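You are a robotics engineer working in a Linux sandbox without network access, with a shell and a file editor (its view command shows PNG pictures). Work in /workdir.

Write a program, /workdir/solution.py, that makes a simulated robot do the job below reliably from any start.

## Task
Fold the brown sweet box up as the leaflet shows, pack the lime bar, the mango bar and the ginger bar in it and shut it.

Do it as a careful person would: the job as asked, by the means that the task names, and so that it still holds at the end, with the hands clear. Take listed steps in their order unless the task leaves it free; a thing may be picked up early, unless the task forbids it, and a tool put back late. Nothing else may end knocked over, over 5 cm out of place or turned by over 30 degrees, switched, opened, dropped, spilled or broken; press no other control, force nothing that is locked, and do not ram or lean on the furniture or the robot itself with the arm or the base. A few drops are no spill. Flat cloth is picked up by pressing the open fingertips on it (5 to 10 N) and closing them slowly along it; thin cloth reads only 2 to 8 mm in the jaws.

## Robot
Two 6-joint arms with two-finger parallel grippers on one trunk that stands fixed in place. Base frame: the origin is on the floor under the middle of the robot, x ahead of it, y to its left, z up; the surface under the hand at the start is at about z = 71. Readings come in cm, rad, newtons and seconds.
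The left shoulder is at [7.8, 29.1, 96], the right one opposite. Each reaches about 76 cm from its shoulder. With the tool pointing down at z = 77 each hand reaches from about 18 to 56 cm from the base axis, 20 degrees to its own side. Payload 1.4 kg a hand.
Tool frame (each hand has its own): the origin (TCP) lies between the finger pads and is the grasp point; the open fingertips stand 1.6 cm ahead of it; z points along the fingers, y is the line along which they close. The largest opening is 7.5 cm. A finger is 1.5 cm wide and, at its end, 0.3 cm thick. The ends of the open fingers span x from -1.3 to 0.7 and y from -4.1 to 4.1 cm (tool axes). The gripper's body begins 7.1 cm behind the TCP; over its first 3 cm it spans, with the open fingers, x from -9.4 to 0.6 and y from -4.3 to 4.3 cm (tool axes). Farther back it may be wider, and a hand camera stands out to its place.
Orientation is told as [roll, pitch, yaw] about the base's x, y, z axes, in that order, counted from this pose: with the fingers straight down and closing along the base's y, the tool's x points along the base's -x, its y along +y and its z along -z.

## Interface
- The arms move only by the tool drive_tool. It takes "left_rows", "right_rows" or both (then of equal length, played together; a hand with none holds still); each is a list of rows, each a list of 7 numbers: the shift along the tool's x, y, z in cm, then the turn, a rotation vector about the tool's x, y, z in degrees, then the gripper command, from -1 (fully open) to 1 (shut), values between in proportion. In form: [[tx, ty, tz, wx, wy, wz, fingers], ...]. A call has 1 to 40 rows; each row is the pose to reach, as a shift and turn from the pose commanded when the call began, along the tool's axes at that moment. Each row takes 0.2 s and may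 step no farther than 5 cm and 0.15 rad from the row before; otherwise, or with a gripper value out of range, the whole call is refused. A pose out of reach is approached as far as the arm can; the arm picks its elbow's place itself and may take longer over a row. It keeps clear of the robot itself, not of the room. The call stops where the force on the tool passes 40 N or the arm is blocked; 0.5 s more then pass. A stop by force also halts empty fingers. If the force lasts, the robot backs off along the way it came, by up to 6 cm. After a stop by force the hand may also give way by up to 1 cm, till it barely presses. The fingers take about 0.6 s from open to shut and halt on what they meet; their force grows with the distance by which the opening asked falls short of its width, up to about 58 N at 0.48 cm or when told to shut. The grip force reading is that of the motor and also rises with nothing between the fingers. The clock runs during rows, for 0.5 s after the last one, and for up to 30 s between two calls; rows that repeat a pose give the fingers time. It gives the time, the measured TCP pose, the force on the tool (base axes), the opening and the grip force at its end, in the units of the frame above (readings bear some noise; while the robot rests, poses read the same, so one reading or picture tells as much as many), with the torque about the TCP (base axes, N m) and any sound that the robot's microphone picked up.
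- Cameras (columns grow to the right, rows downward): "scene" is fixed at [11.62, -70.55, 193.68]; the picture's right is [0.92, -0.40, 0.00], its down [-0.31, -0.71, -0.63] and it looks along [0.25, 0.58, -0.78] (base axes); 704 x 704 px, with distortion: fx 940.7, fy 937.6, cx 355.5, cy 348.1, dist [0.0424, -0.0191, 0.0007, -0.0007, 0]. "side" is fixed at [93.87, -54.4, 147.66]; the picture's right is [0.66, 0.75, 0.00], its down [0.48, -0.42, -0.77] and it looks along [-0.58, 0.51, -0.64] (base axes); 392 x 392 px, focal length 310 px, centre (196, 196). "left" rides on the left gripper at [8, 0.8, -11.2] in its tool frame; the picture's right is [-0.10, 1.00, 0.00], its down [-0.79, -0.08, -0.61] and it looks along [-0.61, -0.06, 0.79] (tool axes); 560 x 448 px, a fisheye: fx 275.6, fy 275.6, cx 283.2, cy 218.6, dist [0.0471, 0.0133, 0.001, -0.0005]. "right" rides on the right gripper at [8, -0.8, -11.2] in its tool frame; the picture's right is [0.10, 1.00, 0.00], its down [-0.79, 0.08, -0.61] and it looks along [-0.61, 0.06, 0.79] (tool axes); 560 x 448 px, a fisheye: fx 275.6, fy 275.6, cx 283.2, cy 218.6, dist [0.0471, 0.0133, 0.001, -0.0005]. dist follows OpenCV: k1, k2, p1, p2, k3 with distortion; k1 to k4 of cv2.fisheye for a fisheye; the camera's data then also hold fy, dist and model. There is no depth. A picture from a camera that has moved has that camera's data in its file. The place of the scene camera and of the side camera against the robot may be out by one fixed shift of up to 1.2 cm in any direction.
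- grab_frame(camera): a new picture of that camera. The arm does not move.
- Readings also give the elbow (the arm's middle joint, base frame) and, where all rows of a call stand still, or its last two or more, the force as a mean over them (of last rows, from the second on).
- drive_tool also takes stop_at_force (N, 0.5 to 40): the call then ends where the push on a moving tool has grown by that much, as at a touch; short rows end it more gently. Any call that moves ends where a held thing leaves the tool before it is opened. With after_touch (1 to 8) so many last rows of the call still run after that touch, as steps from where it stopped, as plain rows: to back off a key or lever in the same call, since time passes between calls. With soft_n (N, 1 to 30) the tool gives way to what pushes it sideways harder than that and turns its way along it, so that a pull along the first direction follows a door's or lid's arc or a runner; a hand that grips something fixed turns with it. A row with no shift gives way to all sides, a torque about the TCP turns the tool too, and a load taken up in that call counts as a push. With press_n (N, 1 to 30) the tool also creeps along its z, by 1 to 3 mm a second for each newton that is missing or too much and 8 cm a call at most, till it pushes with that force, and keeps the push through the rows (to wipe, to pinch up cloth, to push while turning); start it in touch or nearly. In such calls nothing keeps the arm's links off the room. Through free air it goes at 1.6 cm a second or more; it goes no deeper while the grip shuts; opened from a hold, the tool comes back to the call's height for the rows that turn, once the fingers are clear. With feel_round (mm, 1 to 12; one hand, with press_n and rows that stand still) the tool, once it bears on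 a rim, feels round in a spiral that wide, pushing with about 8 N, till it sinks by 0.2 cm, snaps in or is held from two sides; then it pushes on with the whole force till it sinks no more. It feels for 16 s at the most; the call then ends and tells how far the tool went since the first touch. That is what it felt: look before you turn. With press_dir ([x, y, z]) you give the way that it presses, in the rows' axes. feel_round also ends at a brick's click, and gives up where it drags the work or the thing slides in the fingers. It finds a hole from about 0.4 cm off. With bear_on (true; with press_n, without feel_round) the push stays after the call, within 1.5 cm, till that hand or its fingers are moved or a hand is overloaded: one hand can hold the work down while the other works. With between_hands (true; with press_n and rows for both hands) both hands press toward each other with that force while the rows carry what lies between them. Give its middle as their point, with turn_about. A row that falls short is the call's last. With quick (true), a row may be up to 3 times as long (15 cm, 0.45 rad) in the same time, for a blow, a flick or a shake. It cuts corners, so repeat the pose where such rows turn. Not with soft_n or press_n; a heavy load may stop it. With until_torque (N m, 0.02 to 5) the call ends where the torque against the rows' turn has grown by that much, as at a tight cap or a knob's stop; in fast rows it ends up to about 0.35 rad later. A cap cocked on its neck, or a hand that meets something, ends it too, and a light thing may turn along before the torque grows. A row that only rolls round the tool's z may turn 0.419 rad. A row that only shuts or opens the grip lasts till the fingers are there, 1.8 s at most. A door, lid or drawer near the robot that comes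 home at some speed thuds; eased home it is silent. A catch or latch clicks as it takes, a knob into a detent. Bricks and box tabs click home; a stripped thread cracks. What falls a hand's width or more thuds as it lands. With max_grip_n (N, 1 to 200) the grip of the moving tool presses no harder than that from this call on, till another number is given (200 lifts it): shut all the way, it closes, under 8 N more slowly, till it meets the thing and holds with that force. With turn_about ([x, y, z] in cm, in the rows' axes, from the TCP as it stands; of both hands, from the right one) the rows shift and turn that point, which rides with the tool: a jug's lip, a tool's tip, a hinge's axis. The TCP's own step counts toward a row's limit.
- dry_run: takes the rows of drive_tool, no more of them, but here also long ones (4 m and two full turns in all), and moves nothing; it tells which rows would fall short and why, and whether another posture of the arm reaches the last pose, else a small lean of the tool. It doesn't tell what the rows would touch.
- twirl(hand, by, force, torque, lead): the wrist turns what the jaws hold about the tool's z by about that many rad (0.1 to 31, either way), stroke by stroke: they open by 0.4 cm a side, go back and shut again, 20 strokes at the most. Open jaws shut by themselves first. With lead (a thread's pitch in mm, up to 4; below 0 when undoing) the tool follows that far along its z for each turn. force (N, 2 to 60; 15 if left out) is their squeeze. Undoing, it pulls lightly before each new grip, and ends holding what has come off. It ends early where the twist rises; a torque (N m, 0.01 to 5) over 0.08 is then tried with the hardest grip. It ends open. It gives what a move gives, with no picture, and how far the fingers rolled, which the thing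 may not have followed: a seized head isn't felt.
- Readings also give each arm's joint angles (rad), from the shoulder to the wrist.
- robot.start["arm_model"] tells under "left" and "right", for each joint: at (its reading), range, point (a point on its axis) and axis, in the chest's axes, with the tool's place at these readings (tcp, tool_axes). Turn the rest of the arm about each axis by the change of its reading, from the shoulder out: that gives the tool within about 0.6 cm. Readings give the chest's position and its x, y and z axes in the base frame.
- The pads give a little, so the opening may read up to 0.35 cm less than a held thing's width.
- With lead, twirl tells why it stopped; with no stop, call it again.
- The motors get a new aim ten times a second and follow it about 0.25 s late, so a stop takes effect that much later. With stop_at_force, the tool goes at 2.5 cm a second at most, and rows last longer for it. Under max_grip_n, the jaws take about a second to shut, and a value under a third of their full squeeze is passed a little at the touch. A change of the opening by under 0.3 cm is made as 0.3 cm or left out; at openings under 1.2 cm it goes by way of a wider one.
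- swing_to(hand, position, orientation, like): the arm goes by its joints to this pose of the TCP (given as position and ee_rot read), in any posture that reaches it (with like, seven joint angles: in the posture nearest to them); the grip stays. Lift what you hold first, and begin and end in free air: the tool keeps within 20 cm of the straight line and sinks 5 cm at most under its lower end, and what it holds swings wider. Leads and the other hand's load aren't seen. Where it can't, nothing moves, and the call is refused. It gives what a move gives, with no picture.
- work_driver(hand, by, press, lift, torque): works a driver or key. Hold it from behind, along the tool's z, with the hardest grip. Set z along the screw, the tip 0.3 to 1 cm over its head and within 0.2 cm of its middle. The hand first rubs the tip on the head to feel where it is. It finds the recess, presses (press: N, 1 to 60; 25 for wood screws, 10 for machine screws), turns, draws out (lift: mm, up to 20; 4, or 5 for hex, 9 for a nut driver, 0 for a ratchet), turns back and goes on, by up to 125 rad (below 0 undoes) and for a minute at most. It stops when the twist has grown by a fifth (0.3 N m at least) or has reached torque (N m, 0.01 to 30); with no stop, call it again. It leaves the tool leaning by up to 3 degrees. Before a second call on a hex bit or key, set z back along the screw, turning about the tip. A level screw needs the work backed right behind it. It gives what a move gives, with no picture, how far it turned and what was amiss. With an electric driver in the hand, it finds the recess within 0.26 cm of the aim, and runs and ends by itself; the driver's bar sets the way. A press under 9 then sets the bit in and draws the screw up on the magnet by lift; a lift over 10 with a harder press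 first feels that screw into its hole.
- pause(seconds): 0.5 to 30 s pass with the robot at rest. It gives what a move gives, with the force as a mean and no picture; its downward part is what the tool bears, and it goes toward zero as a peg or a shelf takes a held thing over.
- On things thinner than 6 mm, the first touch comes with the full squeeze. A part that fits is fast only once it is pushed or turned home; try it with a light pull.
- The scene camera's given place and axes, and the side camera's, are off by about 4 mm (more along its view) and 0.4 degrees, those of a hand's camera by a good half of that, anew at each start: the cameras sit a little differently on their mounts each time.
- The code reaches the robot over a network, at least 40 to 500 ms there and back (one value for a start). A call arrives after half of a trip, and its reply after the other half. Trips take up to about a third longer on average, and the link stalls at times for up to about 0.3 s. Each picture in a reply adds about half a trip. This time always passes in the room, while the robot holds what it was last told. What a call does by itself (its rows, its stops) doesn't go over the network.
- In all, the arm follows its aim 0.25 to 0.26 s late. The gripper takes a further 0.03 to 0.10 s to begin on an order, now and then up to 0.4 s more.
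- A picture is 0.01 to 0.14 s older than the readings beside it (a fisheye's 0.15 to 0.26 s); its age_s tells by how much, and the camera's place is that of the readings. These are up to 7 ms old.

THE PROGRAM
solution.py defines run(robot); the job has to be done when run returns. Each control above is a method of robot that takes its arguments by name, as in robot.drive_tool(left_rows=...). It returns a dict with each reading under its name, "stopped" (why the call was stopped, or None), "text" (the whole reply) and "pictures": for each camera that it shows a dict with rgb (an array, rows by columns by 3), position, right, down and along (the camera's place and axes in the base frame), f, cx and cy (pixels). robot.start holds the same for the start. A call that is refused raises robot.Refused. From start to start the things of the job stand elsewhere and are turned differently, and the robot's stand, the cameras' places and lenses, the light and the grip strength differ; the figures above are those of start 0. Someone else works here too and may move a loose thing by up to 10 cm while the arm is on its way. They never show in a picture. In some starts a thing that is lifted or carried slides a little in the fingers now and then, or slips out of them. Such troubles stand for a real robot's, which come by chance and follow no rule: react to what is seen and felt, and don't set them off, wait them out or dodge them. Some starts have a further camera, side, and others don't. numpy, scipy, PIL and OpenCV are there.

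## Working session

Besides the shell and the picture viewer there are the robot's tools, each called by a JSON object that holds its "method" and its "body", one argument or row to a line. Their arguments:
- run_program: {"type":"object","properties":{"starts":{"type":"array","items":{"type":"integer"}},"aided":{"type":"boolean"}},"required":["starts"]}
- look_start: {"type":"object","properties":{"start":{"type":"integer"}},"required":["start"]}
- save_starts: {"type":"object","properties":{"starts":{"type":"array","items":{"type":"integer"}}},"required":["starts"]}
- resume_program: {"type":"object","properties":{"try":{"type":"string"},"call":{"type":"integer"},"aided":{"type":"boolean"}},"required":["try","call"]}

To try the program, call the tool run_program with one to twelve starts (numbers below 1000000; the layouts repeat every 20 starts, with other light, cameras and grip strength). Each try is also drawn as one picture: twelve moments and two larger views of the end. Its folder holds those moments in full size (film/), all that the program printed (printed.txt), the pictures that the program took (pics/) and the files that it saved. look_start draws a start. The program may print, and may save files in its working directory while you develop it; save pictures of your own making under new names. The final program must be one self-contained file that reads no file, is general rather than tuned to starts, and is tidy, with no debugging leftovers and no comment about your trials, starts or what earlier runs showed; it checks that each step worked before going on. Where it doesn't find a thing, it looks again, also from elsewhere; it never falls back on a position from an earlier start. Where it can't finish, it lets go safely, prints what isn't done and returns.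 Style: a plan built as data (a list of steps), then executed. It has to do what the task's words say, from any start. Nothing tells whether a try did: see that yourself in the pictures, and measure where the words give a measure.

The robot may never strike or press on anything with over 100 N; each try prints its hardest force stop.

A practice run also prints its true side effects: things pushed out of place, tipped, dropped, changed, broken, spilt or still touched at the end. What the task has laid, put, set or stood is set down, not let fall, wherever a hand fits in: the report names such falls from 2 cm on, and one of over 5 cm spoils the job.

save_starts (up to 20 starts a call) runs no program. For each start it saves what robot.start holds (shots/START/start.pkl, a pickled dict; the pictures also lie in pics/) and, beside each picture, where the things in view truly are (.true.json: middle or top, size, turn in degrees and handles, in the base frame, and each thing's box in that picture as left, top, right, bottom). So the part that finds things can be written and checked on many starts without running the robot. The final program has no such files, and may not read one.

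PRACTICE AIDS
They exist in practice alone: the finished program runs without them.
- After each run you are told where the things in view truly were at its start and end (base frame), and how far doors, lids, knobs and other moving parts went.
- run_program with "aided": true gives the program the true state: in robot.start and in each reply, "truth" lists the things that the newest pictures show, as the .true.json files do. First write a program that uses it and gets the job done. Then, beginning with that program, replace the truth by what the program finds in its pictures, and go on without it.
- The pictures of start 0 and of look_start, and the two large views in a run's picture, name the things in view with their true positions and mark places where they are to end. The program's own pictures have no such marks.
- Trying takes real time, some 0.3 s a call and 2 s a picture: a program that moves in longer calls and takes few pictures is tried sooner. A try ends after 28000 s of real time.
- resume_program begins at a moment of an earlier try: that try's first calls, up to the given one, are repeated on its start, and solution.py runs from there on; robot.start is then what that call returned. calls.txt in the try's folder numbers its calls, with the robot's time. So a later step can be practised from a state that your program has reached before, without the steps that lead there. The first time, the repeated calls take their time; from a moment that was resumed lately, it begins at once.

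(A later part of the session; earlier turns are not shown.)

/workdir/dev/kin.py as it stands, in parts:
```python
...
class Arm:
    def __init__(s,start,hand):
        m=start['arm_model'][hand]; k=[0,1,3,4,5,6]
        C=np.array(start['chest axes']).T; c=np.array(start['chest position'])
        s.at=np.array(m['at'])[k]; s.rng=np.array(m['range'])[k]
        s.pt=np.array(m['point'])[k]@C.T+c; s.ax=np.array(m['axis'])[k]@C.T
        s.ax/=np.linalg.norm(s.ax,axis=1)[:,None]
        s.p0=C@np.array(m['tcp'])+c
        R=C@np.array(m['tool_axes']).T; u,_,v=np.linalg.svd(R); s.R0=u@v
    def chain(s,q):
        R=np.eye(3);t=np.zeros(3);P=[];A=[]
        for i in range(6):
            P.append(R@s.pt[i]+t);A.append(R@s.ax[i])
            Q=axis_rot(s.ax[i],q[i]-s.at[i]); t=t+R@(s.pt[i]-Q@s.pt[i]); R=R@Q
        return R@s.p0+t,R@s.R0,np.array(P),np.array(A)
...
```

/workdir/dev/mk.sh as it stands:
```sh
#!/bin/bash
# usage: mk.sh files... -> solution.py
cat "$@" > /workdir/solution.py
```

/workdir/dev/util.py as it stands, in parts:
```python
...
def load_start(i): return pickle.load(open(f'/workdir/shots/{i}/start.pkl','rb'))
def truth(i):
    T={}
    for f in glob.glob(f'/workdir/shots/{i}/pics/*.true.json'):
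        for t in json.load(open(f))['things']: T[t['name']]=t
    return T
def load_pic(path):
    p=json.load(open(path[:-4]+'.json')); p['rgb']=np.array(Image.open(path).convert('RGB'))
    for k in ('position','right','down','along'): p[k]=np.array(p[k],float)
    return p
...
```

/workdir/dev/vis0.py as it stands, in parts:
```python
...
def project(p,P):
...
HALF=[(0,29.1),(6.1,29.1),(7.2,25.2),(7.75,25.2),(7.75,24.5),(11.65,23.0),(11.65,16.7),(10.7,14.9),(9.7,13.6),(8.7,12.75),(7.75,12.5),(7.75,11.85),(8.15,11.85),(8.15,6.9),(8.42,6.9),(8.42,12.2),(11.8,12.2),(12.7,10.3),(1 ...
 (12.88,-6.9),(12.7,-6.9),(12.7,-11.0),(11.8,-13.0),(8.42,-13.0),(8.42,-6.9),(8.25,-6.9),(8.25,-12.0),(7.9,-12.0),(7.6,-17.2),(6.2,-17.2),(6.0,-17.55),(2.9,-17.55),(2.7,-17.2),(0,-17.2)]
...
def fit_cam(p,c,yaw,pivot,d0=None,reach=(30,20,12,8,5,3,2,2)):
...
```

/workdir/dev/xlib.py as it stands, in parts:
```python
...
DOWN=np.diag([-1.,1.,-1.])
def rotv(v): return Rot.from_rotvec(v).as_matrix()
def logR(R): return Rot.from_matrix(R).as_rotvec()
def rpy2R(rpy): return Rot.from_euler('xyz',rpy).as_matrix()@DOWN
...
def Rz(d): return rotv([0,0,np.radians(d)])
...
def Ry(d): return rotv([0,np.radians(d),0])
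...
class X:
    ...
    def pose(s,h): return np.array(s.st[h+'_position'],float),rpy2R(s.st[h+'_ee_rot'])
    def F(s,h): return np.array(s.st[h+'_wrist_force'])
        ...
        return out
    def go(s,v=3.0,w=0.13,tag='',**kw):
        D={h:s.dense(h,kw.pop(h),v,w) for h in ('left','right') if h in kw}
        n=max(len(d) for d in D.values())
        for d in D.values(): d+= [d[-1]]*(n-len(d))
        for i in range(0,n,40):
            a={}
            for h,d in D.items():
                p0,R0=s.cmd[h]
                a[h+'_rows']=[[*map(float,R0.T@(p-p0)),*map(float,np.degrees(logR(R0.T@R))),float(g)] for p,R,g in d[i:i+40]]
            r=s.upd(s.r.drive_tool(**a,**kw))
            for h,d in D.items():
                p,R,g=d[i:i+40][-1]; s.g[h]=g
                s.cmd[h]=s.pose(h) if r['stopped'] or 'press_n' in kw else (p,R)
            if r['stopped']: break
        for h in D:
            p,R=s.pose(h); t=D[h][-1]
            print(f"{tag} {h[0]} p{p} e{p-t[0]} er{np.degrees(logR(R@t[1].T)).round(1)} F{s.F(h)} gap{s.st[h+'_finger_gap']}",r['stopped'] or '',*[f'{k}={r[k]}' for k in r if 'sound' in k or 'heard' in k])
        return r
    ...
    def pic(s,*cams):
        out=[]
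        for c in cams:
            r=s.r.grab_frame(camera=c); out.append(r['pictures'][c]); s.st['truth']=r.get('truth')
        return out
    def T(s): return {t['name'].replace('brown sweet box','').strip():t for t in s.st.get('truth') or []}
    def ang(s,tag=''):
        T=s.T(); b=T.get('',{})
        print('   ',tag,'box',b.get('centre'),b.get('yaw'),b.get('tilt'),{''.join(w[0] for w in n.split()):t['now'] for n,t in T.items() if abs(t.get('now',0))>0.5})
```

```bash
cd /workdir; ls runs/005*; cat > dev/t2.py <<'EOF'
import sys,pickle,glob; sys.path.insert(0,'dev')
from util import load_start,truth,Image
from kin import Arm
exec(open('dev/xlib.py').read()); exec(open('dev/vis0.py').read())
L=pickle.load(open(glob.glob('runs/005*/**/shots.pkl',recursive=True)[0],'rb'))
b=truth(1)['brown sweet box']; c=np.array([*b['centre'][:2],73.0]); out=[]
prev={'left':np.zeros(6),'right':np.zeros(6)}; D=[]
for h,p,st in L:
    piv=np.array(st[h+'_position']); R=rpy2R(st[h+'_ee_rot'])
    best=None
    for d0 in (np.r_[0,0,0,R@prev[h][3:]],np.zeros(6)):
        r=fit_cam(p,c,b['yaw'],piv,d0)
        if best is None or r[1].sum()>best[1].sum(): best=r
    d,good,r0,q,P,E,sc,ok=best
    prev[h]=np.r_[R.T@d[:3],R.T@d[3:]]
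    print(h[0],piv.round(),'base',d[:3],np.degrees(d[3:]).round(1),'tool',R.T@d[:3],np.degrees(R.T@d[3:]).round(1),good.sum(),r0[good].std().round(2),np.array(st[h+'_joint angles'])[[0,1,3,4,5,6]].round(1))
    D.append((h,d,R,piv,np.array(st[h+'_joint angles'])[[0,1,3,4,5,6]]))
    im=cv2.resize(p['rgb'],None,fx=.5,fy=.5)
    for u,g in zip((project(q,P)+.5)*.5-.5,good): cv2.circle(im,tuple(u.round().astype(int)),0,(0,255,0) if g else (255,0,0),-1)
    out.append(im)
pickle.dump(D,open('v/D.pkl','wb'))
Image.fromarray(np.vstack([np.hstack(out[i:i+5]) for i in range(1,26,5)])).save('v/a.png')
EOF
python3 dev/t2.py
```

```text
calls.txt
film
film.png
pics
printed.txt
shots.pkl
solution.py
l [40. 17. 92.] base [0.23 0.43 0.04] [0.5 4.  2.4] tool [-0.23  0.43 -0.04] [-0.5  4.  -2.4] 300 0.39 [0.3 0.5 1.4 1.2 1.6 0.3]
l [45. 17. 84.] base [0.26 0.65 0.04] [0.4 4.3 2.5] tool [-0.26  0.65 -0.05] [-0.4  4.3 -2.5] 302 0.39 [0.3 0.8 1.3 1.1 1.6 0.3]
l [45. 17. 78.] base [0.2  0.52 0.12] [0.3 4.6 2.3] tool [-0.2   0.52 -0.13] [-0.3  4.5 -2.3] 259 0.43 [0.3 0.9 1.4 0.9 1.6 0.3]
l [45. 17. 80.] base [-0.13  0.91 -0.32] [0.7 4.  2.9] tool [0.91 0.03 0.32] [ 3.8  1.4 -2.9] 185 0.46 [ 0.4  0.8  1.5  0.9  1.6 -1. ]
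l [45. 17. 80.] base [ 0.15  0.79 -0.26] [-0.2  3.9  2.3] tool [-0.8  -0.01  0.26] [-3.8  0.9 -2.3] 204 0.38 [0.2 0.7 1.6 0.8 1.6 1.6]
l [45. 17. 80.] base [0.3  0.73 0.13] [0.3 4.3 2.6] tool [-0.31  0.73 -0.14] [-0.3  4.3 -2.6] 273 0.42 [0.3 0.8 1.3 1.  1.6 0.3]
l [52. 17. 82.] base [-0.    0.52 -0.69] [-0.2  4.6  1.7] tool [0.41 0.51 0.57] [ 0.6  4.4 -2.1] 184 0.39 [0.3 0.7 1.6 0.5 1.6 0. ]
l [52. 17. 82.] base [-0.01  0.95 -1.3 ] [0.  4.7 1.8] tool [ 1.05 -0.68  1.  ] [ 4.5  0.6 -2.2] 141 0.46 [ 0.4  0.6  1.9  0.2  1.6 -1.3]
l [52. 17. 82.] base [ 0.19  0.64 -0.87] [-0.9  4.7  1.3] tool [-0.58  0.53  0.77] [-4.1  1.9 -2.2] 140 0.38 [0.2 0.6 1.9 0.2 1.5 1.3]
l [45. 15. 82.] base [ 0.29  0.49 -0.09] [-0.4  5.5  1.8] tool [-0.21  0.52 -0.13] [ 0.3  3.6 -4.5] 170 0.34 [0.2 0.6 1.8 0.4 1.  0.1]
l [45. 15. 82.] base [-0.2   0.58 -0.47] [-0.1  5.2  2.2] tool [0.78 0.02 0.04] [ 2.8  1.7 -4.6] 172 0.48 [ 0.2  0.5  1.9  0.4  1.1 -0.9]
l [45. 22. 82.] base [ 0.28  0.96 -0.56] [-0.2  3.8  1.9] tool [-0.43  0.41  0.98] [-3.4  2.6  0. ] 199 0.36 [0.3 0.5 1.9 0.5 2.1 1.1]
l [45. 22. 82.] base [ 0.27  1.03 -0.47] [0.1 3.6 1.9] tool [0.12 0.68 0.94] [0.2 4.  0. ] 222 0.4 [0.4 0.6 1.7 0.6 2.2 0.2]
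l [36. 20. 82.] base [0.46 0.33 0.39] [0.7 3.8 2.5] tool [-0.35  0.33 -0.5 ] [-0.1  3.8 -2.6] 221 0.37 [0.3 0.7 1.6 1.1 1.5 0.2]
l [45. 17. 84.] base [0.28 0.71 0.06] [0.4 4.3 2.6] tool [-0.28  0.7  -0.06] [-0.4  4.3 -2.6] 302 0.37 [0.3 0.8 1.3 1.1 1.6 0.3]
l [56. 20. 80.] base [-0.23  0.68 -0.62] [-0.1  4.8  2.1] tool [ 0.7  -0.33  0.55] [ 4.7  0.3 -2.2] 162 0.42 [ 0.3  1.   1.1  0.9  1.6 -1.3]
r [40. -0. 92.] base [ 0.63 -1.23 -0.95] [-2.4  3.6  1.1] tool [ 0.71 -1.32  0.76] [-1.2  4.3 -0.8] 254 0.38 [ 0.7  0.6  1.3  0.9  1.6 -0.1]
r [42.  8. 84.] base [ 0.83 -1.49 -1.31] [-3.   3.5  1.4] tool [ 1.05 -1.64  0.9 ] [-1.   4.6 -1.1] 270 0.37 [0.8 0.8 1.4 0.5 1.6 0. ]
r [45. 12. 80.] base [ 0.98 -1.46 -1.73] [-3.5  3.5  1.7] tool [ 1.4  -1.72  1.07] [-1.2  4.9 -1.3] 257 0.4 [0.8 0.9 1.4 0.1 1.6 0. ]
r [45. 12. 80.] base [ 0.89 -1.12 -1.81] [-3.2  3.7  1.6] tool [-1.15 -1.62  1.18] [ 4.5  2.2 -0.9] 154 0.39 [ 0.7  0.8  1.7 -0.2  1.5  1.4]
r [45. 12. 80.] base [-0.11 -0.09 -0.28] [ 0.7  2.4 -2.7] tool [0.04 0.29 0.1 ] [-1.2  0.5  3.5] 18 0.48 [ 0.9  0.9  1.6 -0.1  1.7 -1.3]
r [47. 17. 79.] base [-0.13  0.01  0.51] [ 0.7  1.6 -1. ] tool [-0.18 -0.38 -0.32] [-0.5  0.1  1.9] 23 0.56 [ 0.9  1.   1.6 -0.5  1.6 -1.4]
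r [47. 17. 79.] base [ 0.74  0.02 -0.91] [-2.6 -0.6  1.2] tool [-0.45 -0.64  0.88] [ 1.5  0.3 -2.5] 50 0.43 [ 0.8  1.   1.6 -0.5  1.5  1.3]
r [38. 10. 80.] base [ 0.72 -0.03 -0.56] [-1.2  0.4 -1.6] tool [ 0.33 -0.72  0.47] [1.  1.3 1.2] 63 0.61 [ 0.8  0.7  1.8 -0.   1.2 -0.4]
r [38. 10. 80.] base [ 0.83 -1.23 -1.3 ] [-2.5  3.1  1.6] tool [-0.71 -1.83  0.17] [2.4 3.5 0.7] 248 0.43 [ 0.7  0.8  1.7 -0.   1.1  0.8]
r [42.  8. 84.] base [ 0.75 -1.45 -1.43] [-3.   3.7  1.3] tool [ 1.14 -1.56  1.  ] [-1.   4.7 -0.9] 270 0.4 [0.8 0.8 1.4 0.5 1.6 0. ]
```

View /workdir/v/a.png

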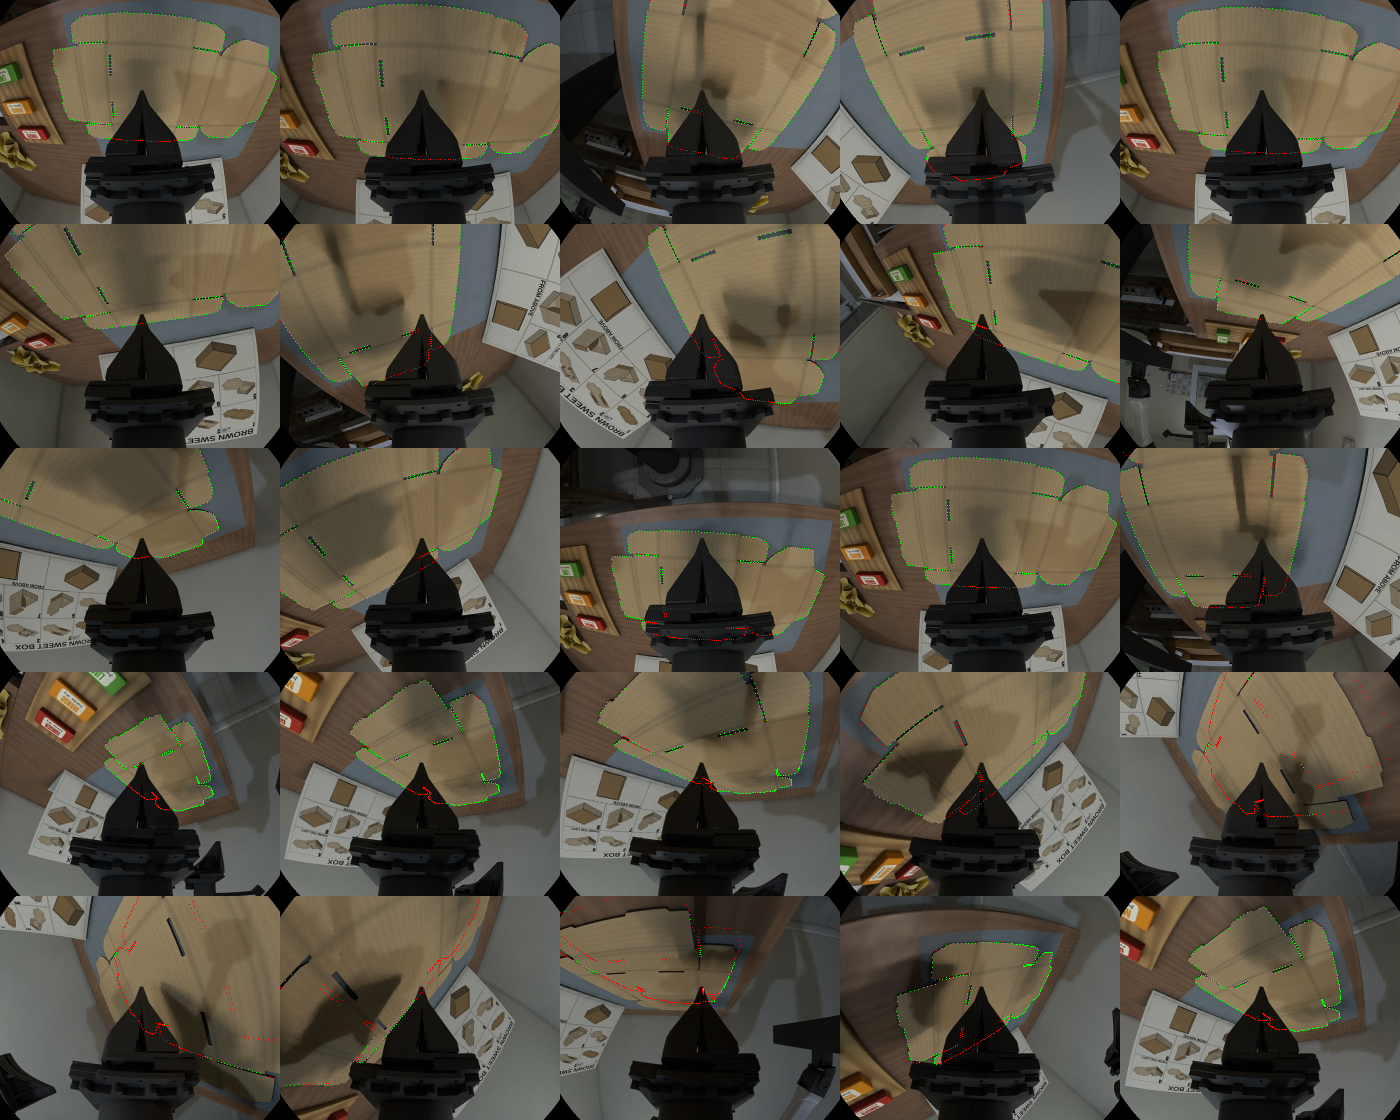

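```bash
cd /workdir; cat > dev/t3.py <<'EOF'
import sys,pickle,glob; sys.path.insert(0,'dev')
from util import load_start
from kin import Arm
exec(open('dev/xlib.py').read())
D=pickle.load(open('v/D.pkl','rb')); s=load_start(1)
D=[d for i,d in enumerate(D) if i not in (20,21,22,23)]
def gravity(P,A,p):
    coms=[(P[1]+P[2])/2,(P[2]+P[3])/2,(P[3]+P[4])/2,(P[4]+P[5])/2,P[5]+0.3*(p-P[5])]; m=[1.47,0.98,0.47,0.40,0.7]
    return np.array([sum(mm*np.cross(c-P[j],[0,0,-0.0981])@A[j] for k,(c,mm) in enumerate(zip(coms,m)) if k+1>=j) for j in range(6)])
for h in ('left','right'):
    a=Arm(s,h)
    for mode in ('off','off+mount','off+mount+sag','all'):
        rows=[];y=[]
        for hh,d,R,piv,q in D:
            if hh!=h: continue
            p,RR,P,A=a.chain(q); J=np.vstack([np.cross(A,p-P).T,A.T])
            M=np.zeros((6,6)); M[:3,:3]=R; M[3:,3:]=R
            cam=R@[8,0,-11.2]; M[:3,3:]=np.cross(R.T,-cam).T
            tau=gravity(P,A,p)
            Wd=np.zeros((6,3)); Wd[0,0]=Wd[1,1]=1; Wd[:,2]=np.r_[np.cross([0,0,1],p-[48.5,18.4,73]),0,0,1]
            rows.append(np.hstack([J,M,J*tau,Wd])); y.append(d)
            if mode=='off' and np.linalg.norm(p-piv)>0.15: print('fk',p-piv)
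        Am=np.vstack(rows); y=np.concatenate(y); w=np.tile([1/.08]*3+[1/0.004]*3,len(rows))
        sig=np.r_[[0.05]*6,np.array([.25]*3+[.005]*3)*(1 if 'mount' in mode or mode=='all' else 1e-5),np.full(6,0.005 if 'sag' in mode or mode=='all' else 1e-8),np.array([.05,.05,.006])*(1 if mode=='all' else 1e-5)]
        x=np.linalg.solve((Am*w[:,None]**2).T@Am+np.diag(sig**-2),Am.T@(w*w*y)); r=(y-Am@x).reshape(-1,6)
        print(h,mode,'rms',r[:,:3].std(0),np.degrees(r[:,3:].std(0)),'off',np.degrees(x[:6]),'mount',x[6:9],np.degrees(x[9:12]),'sag',x[12:18]*1000,x[18:20],np.degrees(x[20]).round(2))
    print(np.c_[r[:,:3],np.degrees(r[:,3:])])
EOF
python3 dev/t3.py
```

```text
left off rms [0.3  0.22 0.15] [0.16 0.31 0.21] off [-1.39  3.35 -5.12  5.84 -1.02  1.12] mount [-0. -0. -0.] [ 0. -0.  0.] sag [ 0. -0.  0.  0. -0.  0.] [0. 0.] -0.0
left off+mount rms [0.22 0.23 0.16] [0.18 0.33 0.2 ] off [-1.41  3.18 -4.54  5.4  -1.    1.09] mount [-0.25 -0.05 -0.12] [0.04 0.11 0.  ] sag [ 0. -0.  0.  0. -0. -0.] [0. 0.] -0.0
left off+mount+sag rms [0.14 0.2  0.1 ] [0.29 0.31 0.21] off [-1.42  4.52 -4.33  5.42 -1.03  1.07] mount [-0.22 -0.05  0.03] [0.01 0.17 0.  ] sag [ 0.   -2.51 -1.44 16.04 -6.39 -0.02] [0. 0.] -0.0
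left all rms [0.13 0.17 0.09] [0.16 0.31 0.2 ] off [-1.41  3.97 -3.73  5.16 -1.01  1.69] mount [-0.2  -0.06  0.02] [-0.07  0.17 -0.  ] sag [ 0.   -2.16 -1.38 15.49 -5.75  0.04] [ 0.2  -0.04] -0.66
[[ 0.08 -0.16 -0.15  0.17 -0.2  -0.07]
 [ 0.18 -0.   -0.    0.2   0.28  0.06]
 [ 0.11 -0.14  0.18  0.19  0.53 -0.15]
 [ 0.03  0.22 -0.1  -0.06  0.12  0.43]
 [-0.12 -0.1  -0.02  0.14 -0.25 -0.14]
 [ 0.21  0.07  0.15  0.12  0.32  0.14]
 [-0.02 -0.18 -0.09  0.05 -0.07 -0.2 ]
 [-0.03  0.22 -0.04 -0.24  0.01 -0.03]
 [-0.17 -0.26  0.08  0.15 -0.31 -0.31]
 [-0.01 -0.07  0.11  0.17 -0.02  0.14]
 [-0.19  0.04  0.02 -0.05 -0.28  0.37]
 [-0.04  0.13 -0.06 -0.1  -0.02 -0.02]
 [-0.02  0.35 -0.02 -0.2  -0.   -0.14]
 [ 0.06 -0.09  0.13  0.29 -0.11 -0.13]
 [ 0.21  0.04  0.01  0.23  0.25  0.16]
 [ 0.23 -0.19 -0.07 -0.12  0.86 -0.15]]
right off rms [0.1  0.07 0.17] [0.25 0.38 0.19] off [-2.16  3.41 -4.43  5.55 -2.33 -2.78] mount [-0.  0.  0.] [ 0.  0. -0.] sag [ 0. -0. -0.  0. -0. -0.] [0. 0.] 0.0
right off+mount rms [0.08 0.07 0.11] [0.25 0.28 0.21] off [-2.27  2.94 -3.73  4.92 -2.69 -2.79] mount [-0.07  0.07  0.09] [ 0.55  0.43 -0.05] sag [ 0. -0. -0.  0.  0. -0.] [0. 0.] 0.0
right off+mount+sag rms [0.08 0.06 0.1 ] [0.22 0.3  0.21] off [-2.36  4.37 -3.38  4.74 -2.69 -2.85] mount [0.01 0.14 0.01] [ 0.48  0.47 -0.07] sag [ 0.   -1.88 -2.04  4.78  1.24 -0.56] [0. 0.] 0.0
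right all rms [0.06 0.06 0.09] [0.14 0.22 0.18] off [-2.07  3.51 -3.04  4.67 -2.08 -2.02] mount [-0.02  0.14  0.11] [ 0.39  0.36 -0.06] sag [ 0.   -1.14 -1.39  4.36  1.12 -0.17] [0.04 0.02] 0.76
[[ 0.07  0.1  -0.08 -0.1  -0.3  -0.1 ]
 [ 0.08 -0.04  0.02 -0.01  0.07  0.09]
 [ 0.05 -0.01  0.03  0.    0.43  0.36]
 [-0.05  0.08  0.16 -0.2   0.06 -0.2 ]
 [-0.05 -0.06  0.05 -0.39 -0.02 -0.01]
 [ 0.   -0.   -0.1  -0.05  0.21 -0.03]]
```

```bash
cd /workdir
cat > dev/xcal.py <<'EOF'
def axis_rot(a,t):
    K=np.array([[0,-a[2],a[1]],[a[2],0,-a[0]],[-a[1],a[0],0]])
    return np.eye(3)+np.sin(t)*K+(1-np.cos(t))*K@K
class Arm:
    def __init__(s,start,hand):
        m=start['arm_model'][hand]; k=[0,1,3,4,5,6]
        C=np.array(start['chest axes']).T; c=np.array(start['chest position'])
        s.at=np.array(m['at'])[k]; s.rng=np.array(m['range'])[k]
        s.pt=np.array(m['point'])[k]@C.T+c; s.ax=np.array(m['axis'])[k]@C.T
        s.ax/=np.linalg.norm(s.ax,axis=1)[:,None]
        s.p0=C@np.array(m['tcp'])+c
        R=C@np.array(m['tool_axes']).T; u,_,v=np.linalg.svd(R); s.R0=u@v
        s.x=np.zeros(24); s.sig=np.r_[[0.06]*6,[.25]*3+[.005]*3,[0.004]*6,[.15]*3+[.004]*3]; s.C=np.diag(s.sig**2)
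    def chain(s,q):
        R=np.eye(3);t=np.zeros(3);P=[];A=[]
        for i in range(6):
            P.append(R@s.pt[i]+t);A.append(R@s.ax[i])
            Q=axis_rot(s.ax[i],q[i]-s.at[i]); t=t+R@(s.pt[i]-Q@s.pt[i]); R=R@Q
        return R@s.p0+t,R@s.R0,np.array(P),np.array(A)
    def ik(s,p,R,q0=None,it=60):
        q=(s.at if q0 is None else q0).copy()
        for _ in range(it):
            pp,RR,P,A=s.chain(q)
            e=np.r_[p-pp,20*logR(R@RR.T)]
            if np.abs(e).max()<0.005: break
            J=np.vstack([np.cross(A,pp-P).T,20*A.T])
            d=np.linalg.solve(J.T@J+1.0*np.eye(6),J.T@e); d*=min(1,0.4/np.abs(d).max())
            q=np.clip(q+d,s.rng[:,0],s.rng[:,1])
        return q,np.linalg.norm(e)
    def jac(s,q):
        p,R,P,A=s.chain(q); J=np.vstack([np.cross(A,p-P).T,A.T])
        coms=[(P[1]+P[2])/2,(P[2]+P[3])/2,(P[3]+P[4])/2,(P[4]+P[5])/2,P[5]+0.3*(p-P[5])]; m=[1.47,0.98,0.47,0.40,0.7]
        tau=np.array([sum(mm*np.cross(c-P[j],[0,0,-0.0981])@A[j] for k,(c,mm) in enumerate(zip(coms,m)) if k+1>=j) for j in range(6)])
        M=np.zeros((6,6)); M[:3,:3]=R; M[3:,3:]=R; M[:3,3:]=np.cross(R.T,-R@[8,0,-11.2]).T
        return np.hstack([J,M,J*tau,np.eye(6)])
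    def err(s,q,mount=False):
        x=s.x.copy()
        if not mount: x[6:12]=0
        return s.jac(q)@x
def tool(az,tilt,roll): return Rz(az)@Ry(-tilt)@DOWN@Rz(roll)
class Y(X):
    def __init__(s,robot,model):
        X.__init__(s,robot); s.arm={h:Arm(model,h) for h in ('left','right')}; s.box()
    def q(s,h): return np.array(s.st[h+'_joint angles'])[[0,1,3,4,5,6]]
    def box(s):
        if '' in s.T(): b=s.T()['']; s.c=np.array([*b['centre'][:2],73.0]); s.yaw=b['yaw']; s.B=Rz(s.yaw)
    def W(s,*p): return s.c+s.B@np.array(p,float)
    def cal(s,h):
        p=s.pic(h)[0]; s.box(); a=s.arm[h]; q=s.q(h); H=a.jac(q)
        a.x[18:]=0; a.C[18:]=0; a.C[:,18:]=0; a.C[18:,18:]=np.diag(a.sig[18:]**2)
        d,good,r0,*_=fit_cam(p,s.c,s.yaw,s.pose(h)[0],H@a.x,reach=(30,20,12,8,5,3,2,2) if a.C[0,0]>0.003 else (12,8,5,3,2,2))
        if good.sum()>70:
            K=a.C@H.T@np.linalg.inv(H@a.C@H.T+np.diag([.05**2]*3+[.002**2]*3)); inn=d-H@a.x; a.x+=K@inn; a.C-=K@H@a.C
            print('cal',h,good.sum(),'inn',inn[:3],np.degrees(inn[3:]).round(1))
        else: print('cal failed',good.sum())
    def true(s,h):
        p,R=s.pose(h); d=s.arm[h].err(s.q(h)); return p+d[:3],rotv(d[3:])@R
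    def toread(s,h,p,R):
        a=s.arm[h]; q,e=a.ik(p,R,s.q(h)); d=a.err(np.clip(q-a.x[:6],a.rng[:,0],a.rng[:,1])); pr,Rr=p-d[:3],rotv(-d[3:])@R
        q,e=a.ik(pr,Rr,q)
        if e>0.1: print('  !! out of reach',h,p,round(e,1),q)
        return pr,Rr
    def mv(s,tag='',**kw):
        for h in ('left','right'):
            if h in kw: kw[h]=[(*s.toread(h,np.array(p,float)-1.6*R[:,2],R),1-2*g/7.5) for p,R,g in kw[h]]
        r=s.go(tag=tag,quiet=True,**kw)
        for h in ('left','right'):
            if h in kw:
                p,R=s.true(h); e=s.pose(h)[0]-kw[h][-1][0]
                print(tag,h[0],'tip',s.B.T@(p+1.6*R[:,2]-s.c),'e',s.B.T@e,'F',(s.B.T@s.F(h)).round(1),'gap',s.st[h+'_finger_gap'],s.st[h+'_gripper_force'],r['stopped'] or '',[f'{k}={r[k]}' for k in r if not k.startswith(('left_','right_','chest')) and k not in ('stopped','text','time_s','truth','pictures') and 'allow' not in k] or '')
        return r
EOF
sed -i "s/def go(s,v=3.0,w=0.13,tag='',\*\*kw):/def go(s,v=3.0,w=0.13,tag='',quiet=False,**kw):/; s/^        for h in D:$/        for h in ([] if quiet else D):/" dev/xlib.py
python3 - <<'EOF'
import pickle
s=pickle.load(open('/workdir/shots/1/start.pkl','rb'))
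open('/workdir/dev/model.py','w').write('MODEL='+repr({k:s[k] for k in ('arm_model','chest axes','chest position')})+'\n')
EOF
cat > dev/e4.py <<'EOF'
def run(robot):
    x=Y(robot,MODEL); W=x.W
    x.go(right=[([30,-25,98],DOWN,1)])
    x.cal('left')
    R=x.B@tool(0,0,-90)
    x.mv(left=[(W(-3,0,12),x.B@tool(0,0,0),7.5)]); x.cal('left')
    x.mv(left=[(W(-8,0,8),x.B@tool(0,0,70),7.5)]); x.cal('left')
    R0=x.B@tool(0,2.3,90)
    x.mv(left=[(W(-10.2,0,2),R0,7.5)]); x.cal('left')
    x.mv('down',left=[(W(-10.2,0,-1.0),R0,7.5)]*3,v=1); x.pic('left'); x.ang()
    for g in (7,6.5,6,5.5):
        x.mv('shut',left=[(W(-10.2,0,-1.0),R0,g)]*2); x.pic('left'); x.ang()
    for t in (-3,-8,-14,-20,-26):
        R=x.B@tool(0,t,90); g=5.2+t*0.02
        yy=R[:,1]*np.sign(R[:,1]@x.B[:,0])
        x.mv('turn',left=[(W(-7.45,0,-0.9)-yy*g/2,R,g)]*2,w=0.05); x.pic('left','scene'); x.ang()
    x.mv('open',left=[(W(-7.45,0,-0.9)-yy*3.75,R,7.5)]*3); x.pic('left'); x.ang()
EOF
dev/mk.sh dev/xlib.py dev/vis0.py dev/xcal.py dev/model.py dev/e4.py
```

```text
(no output)
```

{"method": "run_program", "body": {
  "starts": [1],
  "aided": true
}}

```text
start 1: the program ran to its end; ended at 25 s after 35 calls; force stops 0; side effects: sweets is still touched; picture: runs/006_start1/film.png
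truly, at the start (base frame, cm): brown sweet box middle [48.5, 18.4, 73.1], turned -6.0 degrees; lime bar middle [40.9, -11.4, 74.7], turned -91.0 degrees; brown sweet box inside top [48.5, 18.5, 73.3], turned -6.0 degrees; mango bar middle [48.9, -11.4, 74.7], turned -91.0 degrees; ginger bar middle [56.9, -11.5, 74.7], turned -91.0 degrees; brown sweet box left side middle [38.0, 19.6, 73.1], turned to -0.0 degrees (shut 90.0, open 0.0); brown sweet box left front ear middle [36.9, 9.9, 73.1], turned to -0.0 degrees (shut 90.0, open 0.0); brown sweet box left back ear middle [39.1, 29.0, 73.1], turned to 0.0 degrees (shut 90.0, open 0.0); sweets board middle [48.9, -11.4, 73.4], turned -91.0 degrees; brown sweet box front wall middle [47.4, 8.9, 73.1], turned to -0.0 degrees (shut 90.0, open 0.0); brown sweet box wall top middle [47.1, 6.2, 73.1], turned to -0.0 degrees (shut 90.0, open 0.0); brown sweet box back wall middle [49.5, 27.8, 73.1], turned to -0.0 degrees (shut 90.0, open 0.0); brown sweet box inner wall middle [46.8, 3.6, 73.1], turned to 0.0 degrees (shut 90.0, open 0.0); brown sweet box left lid wing middle [41.2, 38.2, 73.1], turned to 0.0 degrees (shut 90.0, open 0.0); brown sweet box right side middle [58.9, 17.2, 73.1], turned to -0.0 degrees (shut 90.0, open 0.0); brown sweet box lid middle [50.6, 36.8, 73.1], turned to 0.0 degrees (shut 90.0, open 0.0)
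truly, at the end (base frame, cm): brown sweet box middle [48.4, 18.4, 73.1], turned -7.0 degrees; lime bar middle [40.9, -11.4, 74.7], turned -91.0 degrees; brown sweet box inside top [48.4, 18.6, 73.3], turned -7.0 degrees; mango bar middle [48.9, -11.4, 74.7], turned -91.0 degrees; ginger bar middle [56.9, -11.5, 74.7], turned -91.0 degrees; brown sweet box left side middle [38.0, 19.6, 73.2], turned to 0.4 degrees (shut 90.0, open 0.0); brown sweet box left back ear middle [39.1, 29.0, 73.2], turned to 0.0 degrees (shut 90.0, open 0.0); brown sweet box left front ear middle [36.9, 9.9, 73.2], turned to 0.0 degrees (shut 90.0, open 0.0); brown sweet box back wall middle [49.5, 27.9, 73.2], turned to 0.0 degrees (shut 90.0, open 0.0); brown sweet box front wall middle [47.3, 8.9, 73.2], turned to 0.0 degrees (shut 90.0, open 0.0); brown sweet box wall top middle [47.0, 6.2, 73.2], turned to -0.0 degrees (shut 90.0, open 0.0); brown sweet box inner wall middle [46.7, 3.6, 73.2], turned to -0.0 degrees (shut 90.0, open 0.0); brown sweet box left lid wing middle [41.1, 38.2, 73.2], turned to 0.0 degrees (shut 90.0, open 0.0); brown sweet box right side middle [58.9, 17.2, 73.2], turned to -0.0 degrees (shut 90.0, open 0.0); brown sweet box lid middle [50.5, 36.8, 73.2], turned to -0.0 degrees (shut 90.0, open 0.0); brown sweet box right back ear middle [59.9, 26.6, 73.2], turned to 0.0 degrees (shut 90.0, open 0.0)
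truly, parts that move: brown sweet box left side turns from 90 (shut) to 0 (open) degrees: -0 at the start, -0 to 5.5 on the way, 0.4 at the end; brown sweet box left front ear turns from 90 (shut) to 0 (open) degrees: -0 at the start, -0 to -0 on the way, 0 at the end; brown sweet box left back ear turns from 90 (shut) to 0 (open) degrees: 0 at the start, 0 to 0 on the way, 0 at the end; brown sweet box front wall turns from 90 (shut) to 0 (open) degrees: -0 at the start, -0 to -0 on the way, 0 at the end; brown sweet box wall top turns from 90 (shut) to 0 (open) degrees: -0 at the start, -0 to -0 on the way, -0 at the end; brown sweet box back wall turns from 90 (shut) to 0 (open) degrees: -0 at the start, -0 to -0 on the way, 0 at the end; brown sweet box inner wall turns from 90 (shut) to 0 (open) degrees: 0 at the start, 0 to 0 on the way, -0 at the end; brown sweet box left lid wing turns from 90 (shut) to 0 (open) degrees: 0 at the start, 0 to 0 on the way, 0 at the end
 r p[ 30.18 -24.95  97.96] e[ 0.18  0.05 -0.04] er[ 0.   0.2 -0.1] F[4.  0.9 1.6] gap0.0 
cal left 269 inn [0.23 0.55 0.  ] [0.7 4.  2.5]
 l tip [-2.87 -0.12 12.11] e [ 0.09 -0.12  0.11] F [ 5.9 -0.2 -0.1] gap 7.5 0.1  
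cal left 279 inn [ 0.2  -0.32  0.76] [-0.3  0.4 -0. ]
 l tip [-8.09  0.11  7.85] e [-0.07  0.12 -0.16] F [ 1.8 -0.4  0.2] gap 7.5 0.1  
cal left 169 inn [0.13 0.6  0.02] [-0.3  0.1  0.1]
 l tip [-10.31   0.01   2.03] e [-0.12  0.02  0.02] F [ 3.2 -0.7 -1.4] gap 7.5 0.0  
cal left 127 inn [0.1  0.4  0.35] [-0.4  0.3  0.2]
down l tip [-10.05   0.03  -0.04] e [0.13 0.04 0.92] F [-1.1  0.6  6.2] gap 7.5 0.2  
     box [48.5, 18.4, 73.1] -6.0 0 {}
shut l tip [-10.15   0.07  -0.06] e [0.03 0.08 0.9 ] F [-1.  -0.9  6. ] gap 6.99 0.3  
     box [48.5, 18.4, 73.1] -6.0 0 {}
shut l tip [-10.19   0.06  -0.08] e [-0.01  0.08  0.88] F [-1.2  0.6  6.9] gap 6.51 1.2  
     box [48.4, 18.4, 73.1] -7.0 0 {}
shut l tip [-10.09   0.05  -0.08] e [0.09 0.06 0.88] F [-1.4  0.6  6.2] gap 6.03 0.1  
     box [48.4, 18.4, 73.1] -7.0 0 {}
shut l tip [-9.98  0.06 -0.07] e [0.19 0.07 0.9 ] F [0.4 0.4 5.9] gap 5.52 0.4  
     box [48.3, 18.4, 73.1] -7.0 0 {}
turn l tip [-10.01   0.21   0.1 ] e [-0.03  0.2   0.85] F [-2.8  0.2  5.5] gap 5.25 2.3  
     box [48.3, 18.4, 73.1] -7.0 0 {'ls': 5.5}
turn l tip [-9.97  0.18  0.25] e [-0.04  0.16  0.78] F [-3.4  1.   5. ] gap 4.96 0.1  
     box [48.3, 18.4, 73.1] -7.0 0 {}
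turn l tip [-10.08   0.32   0.56] e [-0.25  0.31  0.82] F [-1.7  0.5  3.5] gap 4.96 0.0  
     box [48.3, 18.4, 73.1] -7.0 0 {}
turn l tip [-10.19   0.36   0.79] e [-0.47  0.35  0.81] F [-2.2  0.8  3. ] gap 4.96 0.1  
     box [48.3, 18.4, 73.1] -7.0 0 {}
turn l tip [-10.14   0.41   0.98] e [-0.58  0.41  0.78] F [-3.3  1.   2.7] gap 4.62 0.0  
     box [48.3, 18.4, 73.1] -7.0 0 {}
open l tip [-11.21   0.3    1.64] e [-0.38  0.31  0.83] F [ 1.9 -1.3  3.2] gap 7.48 0.0  
     box [48.4, 18.4, 73.1] -7.0 0 {}
```

```bash
cd /workdir; python3 - <<'EOF'
import sys; sys.path.insert(0,'dev')
from util import *
fs=sorted(glob.glob('runs/006*/pics/*left.png'))[4:12]
out=[cv2.resize((255*np.clip(load_pic(f)['rgb'][120:260,170:400]/170.,0,1)**0.7).astype(np.uint8),None,fx=1.7,fy=1.7,interpolation=cv2.INTER_CUBIC) for f in fs]
Image.fromarray(np.vstack([np.hstack(out[:4]),np.hstack(out[4:])])).save('v/a.png')
EOF
```

```text
(no output)
```

View /workdir/v/a.png

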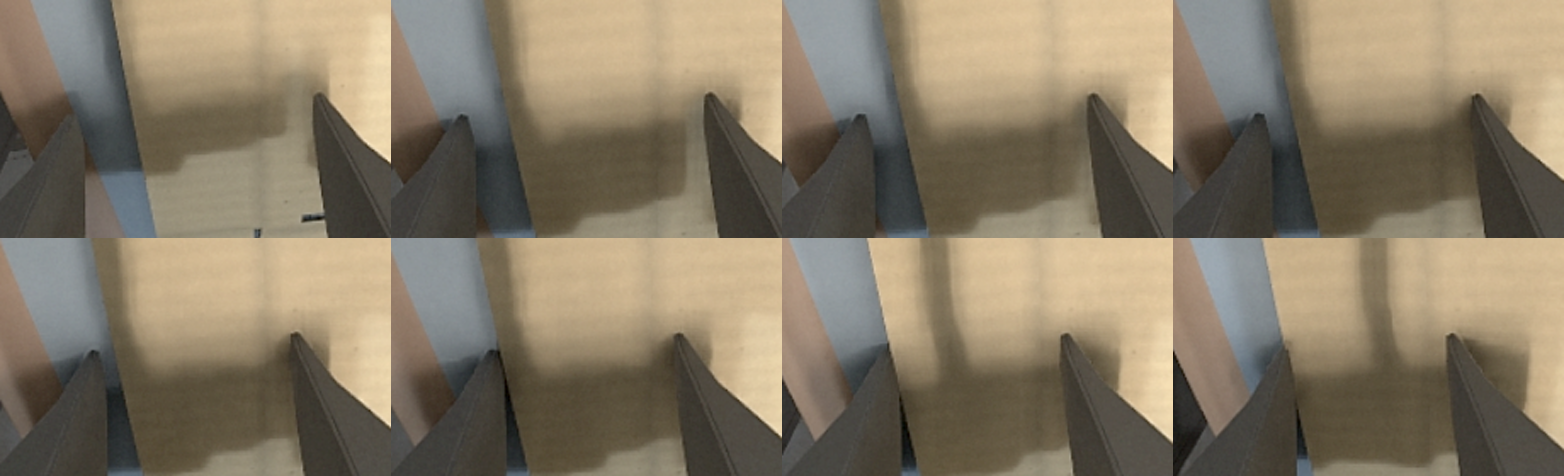

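```bash
cd /workdir; cat > dev/e4.py <<'EOF'
def run(robot):
    x=Y(robot,MODEL); W=x.W
    x.go(right=[([30,-25,98],DOWN,1)],quiet=True)
    x.cal('left')
    x.mv(left=[(W(-3,0,12),x.B@tool(0,0,0),7.5)]); x.cal('left')
    R0=x.B@tool(0,2.3,90)
    x.mv(left=[(W(-9.9,0,2),R0,7.5)]); x.cal('left')
    x.mv('down',left=[(W(-9.9,0,-1.6),R0,7.5)]*3,v=1)
    x.mv('shut',left=[(W(-9.9,0,-1.6),R0,0)]*8,max_grip_n=4); x.pic('left'); x.ang()
    for t in (-3,-8,-14,-20,-26):
        R=x.B@tool(0,t,90); g=x.st['left_finger_gap']
        yy=R[:,1]*np.sign(R[:,1]@x.B[:,0])
        x.mv('turn',left=[(W(-9.9+g/2 if t==-3 else xin,0,-1.4)-yy*g/2,R,0)]*2,w=0.05); x.pic('left'); x.ang()
        if t==-3: xin=-9.9+g/2
    x.mv('open',left=[(W(xin,0,-1.4)-yy*3.75,R,7.5)]*3); x.pic('left'); x.ang()
    robot.pause(seconds=5); x.pic('left'); x.ang()
EOF
dev/mk.sh dev/xlib.py dev/vis0.py dev/xcal.py dev/model.py dev/e4.py
```

```text
(no output)
```

{"method": "run_program", "body": {
  "starts": [1],
  "aided": true
}}

```text
start 1: the program ran to its end; ended at 32 s after 23 calls; force stops 0; side effects: sweets is still touched; picture: runs/007_start1/film.png
truly, at the start (base frame, cm): brown sweet box middle [48.5, 18.4, 73.1], turned -6.0 degrees; lime bar middle [40.9, -11.4, 74.7], turned -91.0 degrees; brown sweet box inside top [48.5, 18.5, 73.3], turned -6.0 degrees; mango bar middle [48.9, -11.4, 74.7], turned -91.0 degrees; ginger bar middle [56.9, -11.5, 74.7], turned -91.0 degrees; brown sweet box left side middle [38.0, 19.6, 73.1], turned to -0.0 degrees (shut 90.0, open 0.0); brown sweet box left front ear middle [36.9, 9.9, 73.1], turned to -0.0 degrees (shut 90.0, open 0.0); brown sweet box left back ear middle [39.1, 29.0, 73.1], turned to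 0.0 degrees (shut 90.0, open 0.0); sweets board middle [48.9, -11.4, 73.4], turned -91.0 degrees; brown sweet box front wall middle [47.4, 8.9, 73.1], turned to -0.0 degrees (shut 90.0, open 0.0); brown sweet box wall top middle [47.1, 6.2, 73.1], turned to -0.0 degrees (shut 90.0, open 0.0); brown sweet box back wall middle [49.5, 27.8, 73.1], turned to -0.0 degrees (shut 90.0, open 0.0); brown sweet box inner wall middle [46.8, 3.6, 73.1], turned to 0.0 degrees (shut 90.0, open 0.0); brown sweet box left lid wing middle [41.2, 38.2, 73.1], turned to 0.0 degrees (shut 90.0, open 0.0); brown sweet box right side middle [58.9, 17.2, 73.1], turned to -0.0 degrees (shut 90.0, open 0.0); brown sweet box lid middle [50.6, 36.8, 73.1], turned to 0.0 degrees (shut 90.0, open 0.0)
truly, at the end (base frame, cm): brown sweet box middle [48.4, 18.3, 73.1], turned -6.0 degrees; lime bar middle [40.9, -11.4, 74.7], turned -91.0 degrees; brown sweet box inside top [48.4, 18.4, 73.3], turned -6.0 degrees; mango bar middle [48.9, -11.4, 74.7], turned -91.0 degrees; ginger bar middle [56.9, -11.5, 74.7], turned -91.0 degrees; brown sweet box left side middle [38.0, 19.4, 73.2], turned to 0.0 degrees (shut 90.0, open 0.0); brown sweet box left back ear middle [39.0, 28.8, 73.2], turned to 0.0 degrees (shut 90.0, open 0.0); brown sweet box left front ear middle [36.9, 9.7, 73.2], turned to 0.0 degrees (shut 90.0, open 0.0); brown sweet box back wall middle [49.4, 27.8, 73.1], turned to -0.0 degrees (shut 90.0, open 0.0); brown sweet box front wall middle [47.4, 8.8, 73.2], turned to 0.0 degrees (shut 90.0, open 0.0); brown sweet box wall top middle [47.1, 6.1, 73.2], turned to 0.0 degrees (shut 90.0, open 0.0); brown sweet box inner wall middle [46.8, 3.5, 73.2], turned to 0.0 degrees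 (shut 90.0, open 0.0); brown sweet box left lid wing middle [41.0, 38.0, 73.2], turned to 0.0 degrees (shut 90.0, open 0.0); brown sweet box right side middle [58.9, 17.1, 73.2], turned to 0.0 degrees (shut 90.0, open 0.0); brown sweet box lid middle [50.4, 36.7, 73.2], turned to 0.0 degrees (shut 90.0, open 0.0); brown sweet box right back ear middle [59.9, 26.6, 73.2], turned to 0.0 degrees (shut 90.0, open 0.0)
truly, parts that move: brown sweet box left side turns from 90 (shut) to 0 (open) degrees: -0 at the start, -0 to 12.5 on the way, 0 at the end; brown sweet box left front ear turns from 90 (shut) to 0 (open) degrees: -0 at the start, -0 to -0 on the way, 0 at the end; brown sweet box left back ear turns from 90 (shut) to 0 (open) degrees: 0 at the start, 0 to 0 on the way, 0 at the end; brown sweet box front wall turns from 90 (shut) to 0 (open) degrees: -0 at the start, -0 to -0 on the way, 0 at the end; brown sweet box wall top turns from 90 (shut) to 0 (open) degrees: -0 at the start, -0 to -0 on the way, 0 at the end; brown sweet box back wall turns from 90 (shut) to 0 (open) degrees: -0 at the start, -0 to -0 on the way, -0 at the end; brown sweet box inner wall turns from 90 (shut) to 0 (open) degrees: 0 at the start, 0 to 0 on the way, 0 at the end; brown sweet box left lid wing turns from 90 (shut) to 0 (open) degrees: 0 at the start, 0 to 0 on the way, 0 at the end
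cal left 269 inn [0.23 0.55 0.  ] [0.7 4.  2.5]
 l tip [-2.87 -0.12 12.11] e [ 0.09 -0.12  0.11] F [ 5.9 -0.2 -0.1] gap 7.5 0.1  
cal left 279 inn [ 0.22 -0.33  0.75] [-0.3  0.4 -0.1]
 l tip [-9.94  0.09  1.88] e [-0.03  0.09 -0.12] F [-0.5  0.9  0.9] gap 7.5 0.1  
cal left 110 inn [0.17 0.87 0.25] [-0.4  0.4  0.3]
down l tip [-9.78  0.16 -0.11] e [0.08 0.16 1.44] F [-2.8  1.4 10.9] gap 7.5 0.1  
shut l tip [-9.95  0.26 -0.16] e [-0.06  0.25  1.37] F [-2.4  0.5  9.3] gap 5.63 6.3  
     box [48.2, 18.4, 73.1] -7.0 0 {}
turn l tip [-9.98  0.38  0.04] e [-0.12  0.35  1.24] F [-4.5  0.   7.8] gap 5.61 6.1  
     box [48.2, 18.4, 73.1] -7.0 0 {'ls': 5.8}
turn l tip [-10.02   0.4    0.27] e [-0.17  0.38  1.23] F [-3.3  1.   8. ] gap 5.59 4.7  
     box [48.2, 18.4, 73.1] -7.0 0 {'ls': 12.4}
turn l tip [-9.61  0.26  0.3 ] e [0.16 0.23 1.  ] F [-2.7  1.1  4.9] gap 3.32 0.1  
     box [47.9, 18.3, 73.2] -7.0 0 {}
turn l tip [-9.06  0.21 -0.13] e [-0.41  0.21  0.65] F [-5.2  2.   3.5] gap 0.0 2.4  
     box [47.6, 18.3, 73.1] -7.0 0 {}
turn l tip [-8.38  0.29 -0.17] e [-1.27  0.33  1.08] F [-5.4  1.   3.5] gap 0.0 2.2  
     box [48.2, 18.2, 73.1] -6.0 0 {}
open l tip [-11.41   0.09   1.67] e [-0.93  0.13  1.3 ] F [ 1.1 -0.8  4.3] gap 7.46 0.1  
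     box [48.4, 18.3, 73.1] -6.0 0 {}
     box [48.4, 18.3, 73.1] -6.0 0 {}
```

```bash
cd /workdir
cat > dev/e5.py <<'EOF'
def pinch(x,sg,y,grip,depth,tmax,d=1.0):
    W=x.W; B=x.B; L=4.73
    R0=B@tool(0,-2.3*sg,90); mid=sg*(8.15-d+(L+d)/2)
    x.mv(left=[(W(mid,y,5),R0,7.5),(W(mid,y,1.5),R0,7.5)]); x.cal('left'); W=x.W
    x.mv('down',left=[(W(mid,y,0.3),R0,7.2),(W(mid,y,-depth),R0,7.2)],v=1)
    x.mv('shut',left=[(W(mid,y,-depth),R0,0)]*5,max_grip_n=grip); x.pic('left'); x.ang()
    way=[]; g0=x.st['left_finger_gap']; d=g0-L; xin=mid-sg*g0/2
    for t in np.arange(2,tmax+1,4.):
        R=B@tool(0,sg*t,90); a=np.radians(t); g=d*np.cos(a)+np.sqrt(L*L-(d*np.sin(a))**2)
        way.append((W(xin+sg*np.cos(a)*g/2,y,-depth+np.sin(a)*g/2),R,0))
    x.mv('turn',left=way); x.pic('left','scene'); x.ang()
    return xin,way[-1]
def run(robot):
    x=Y(robot,MODEL); W=x.W
    x.go(right=[([30,-25,98],DOWN,1)],quiet=True)
    x.cal('left')
    R=x.B@tool(0,0,0)
    x.mv(left=[(W(0,3,12),R,7.5)]); x.cal('left')
    x.mv(left=[(W(0,3,2),R,7.5)]); x.cal('left')
    x.mv('press',left=[(W(0,3,-0.7),R,7.5)],v=1)
    x.mv('drag',left=[(W(-5,1,-0.7),Rz(-10)@R,7.5)],v=1,w=0.04)
    x.mv('up',left=[(W(-5,1,8),Rz(-10)@R,7.5)]); x.pic('left'); x.ang(); x.box()
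    xin,last=pinch(x,1,0,10,2.2,46)
    x.mv('open',left=[(last[0],last[1],7.5)]*3); x.pic('left'); x.ang()
    x.mv('up',left=[(last[0]+[0,0,10],last[1],7.5)]); x.pic('left','scene'); x.ang()
    robot.pause(seconds=5); x.pic('left'); x.ang()
EOF
dev/mk.sh dev/xlib.py dev/vis0.py dev/xcal.py dev/model.py dev/e5.py
```

```text
(no output)
```

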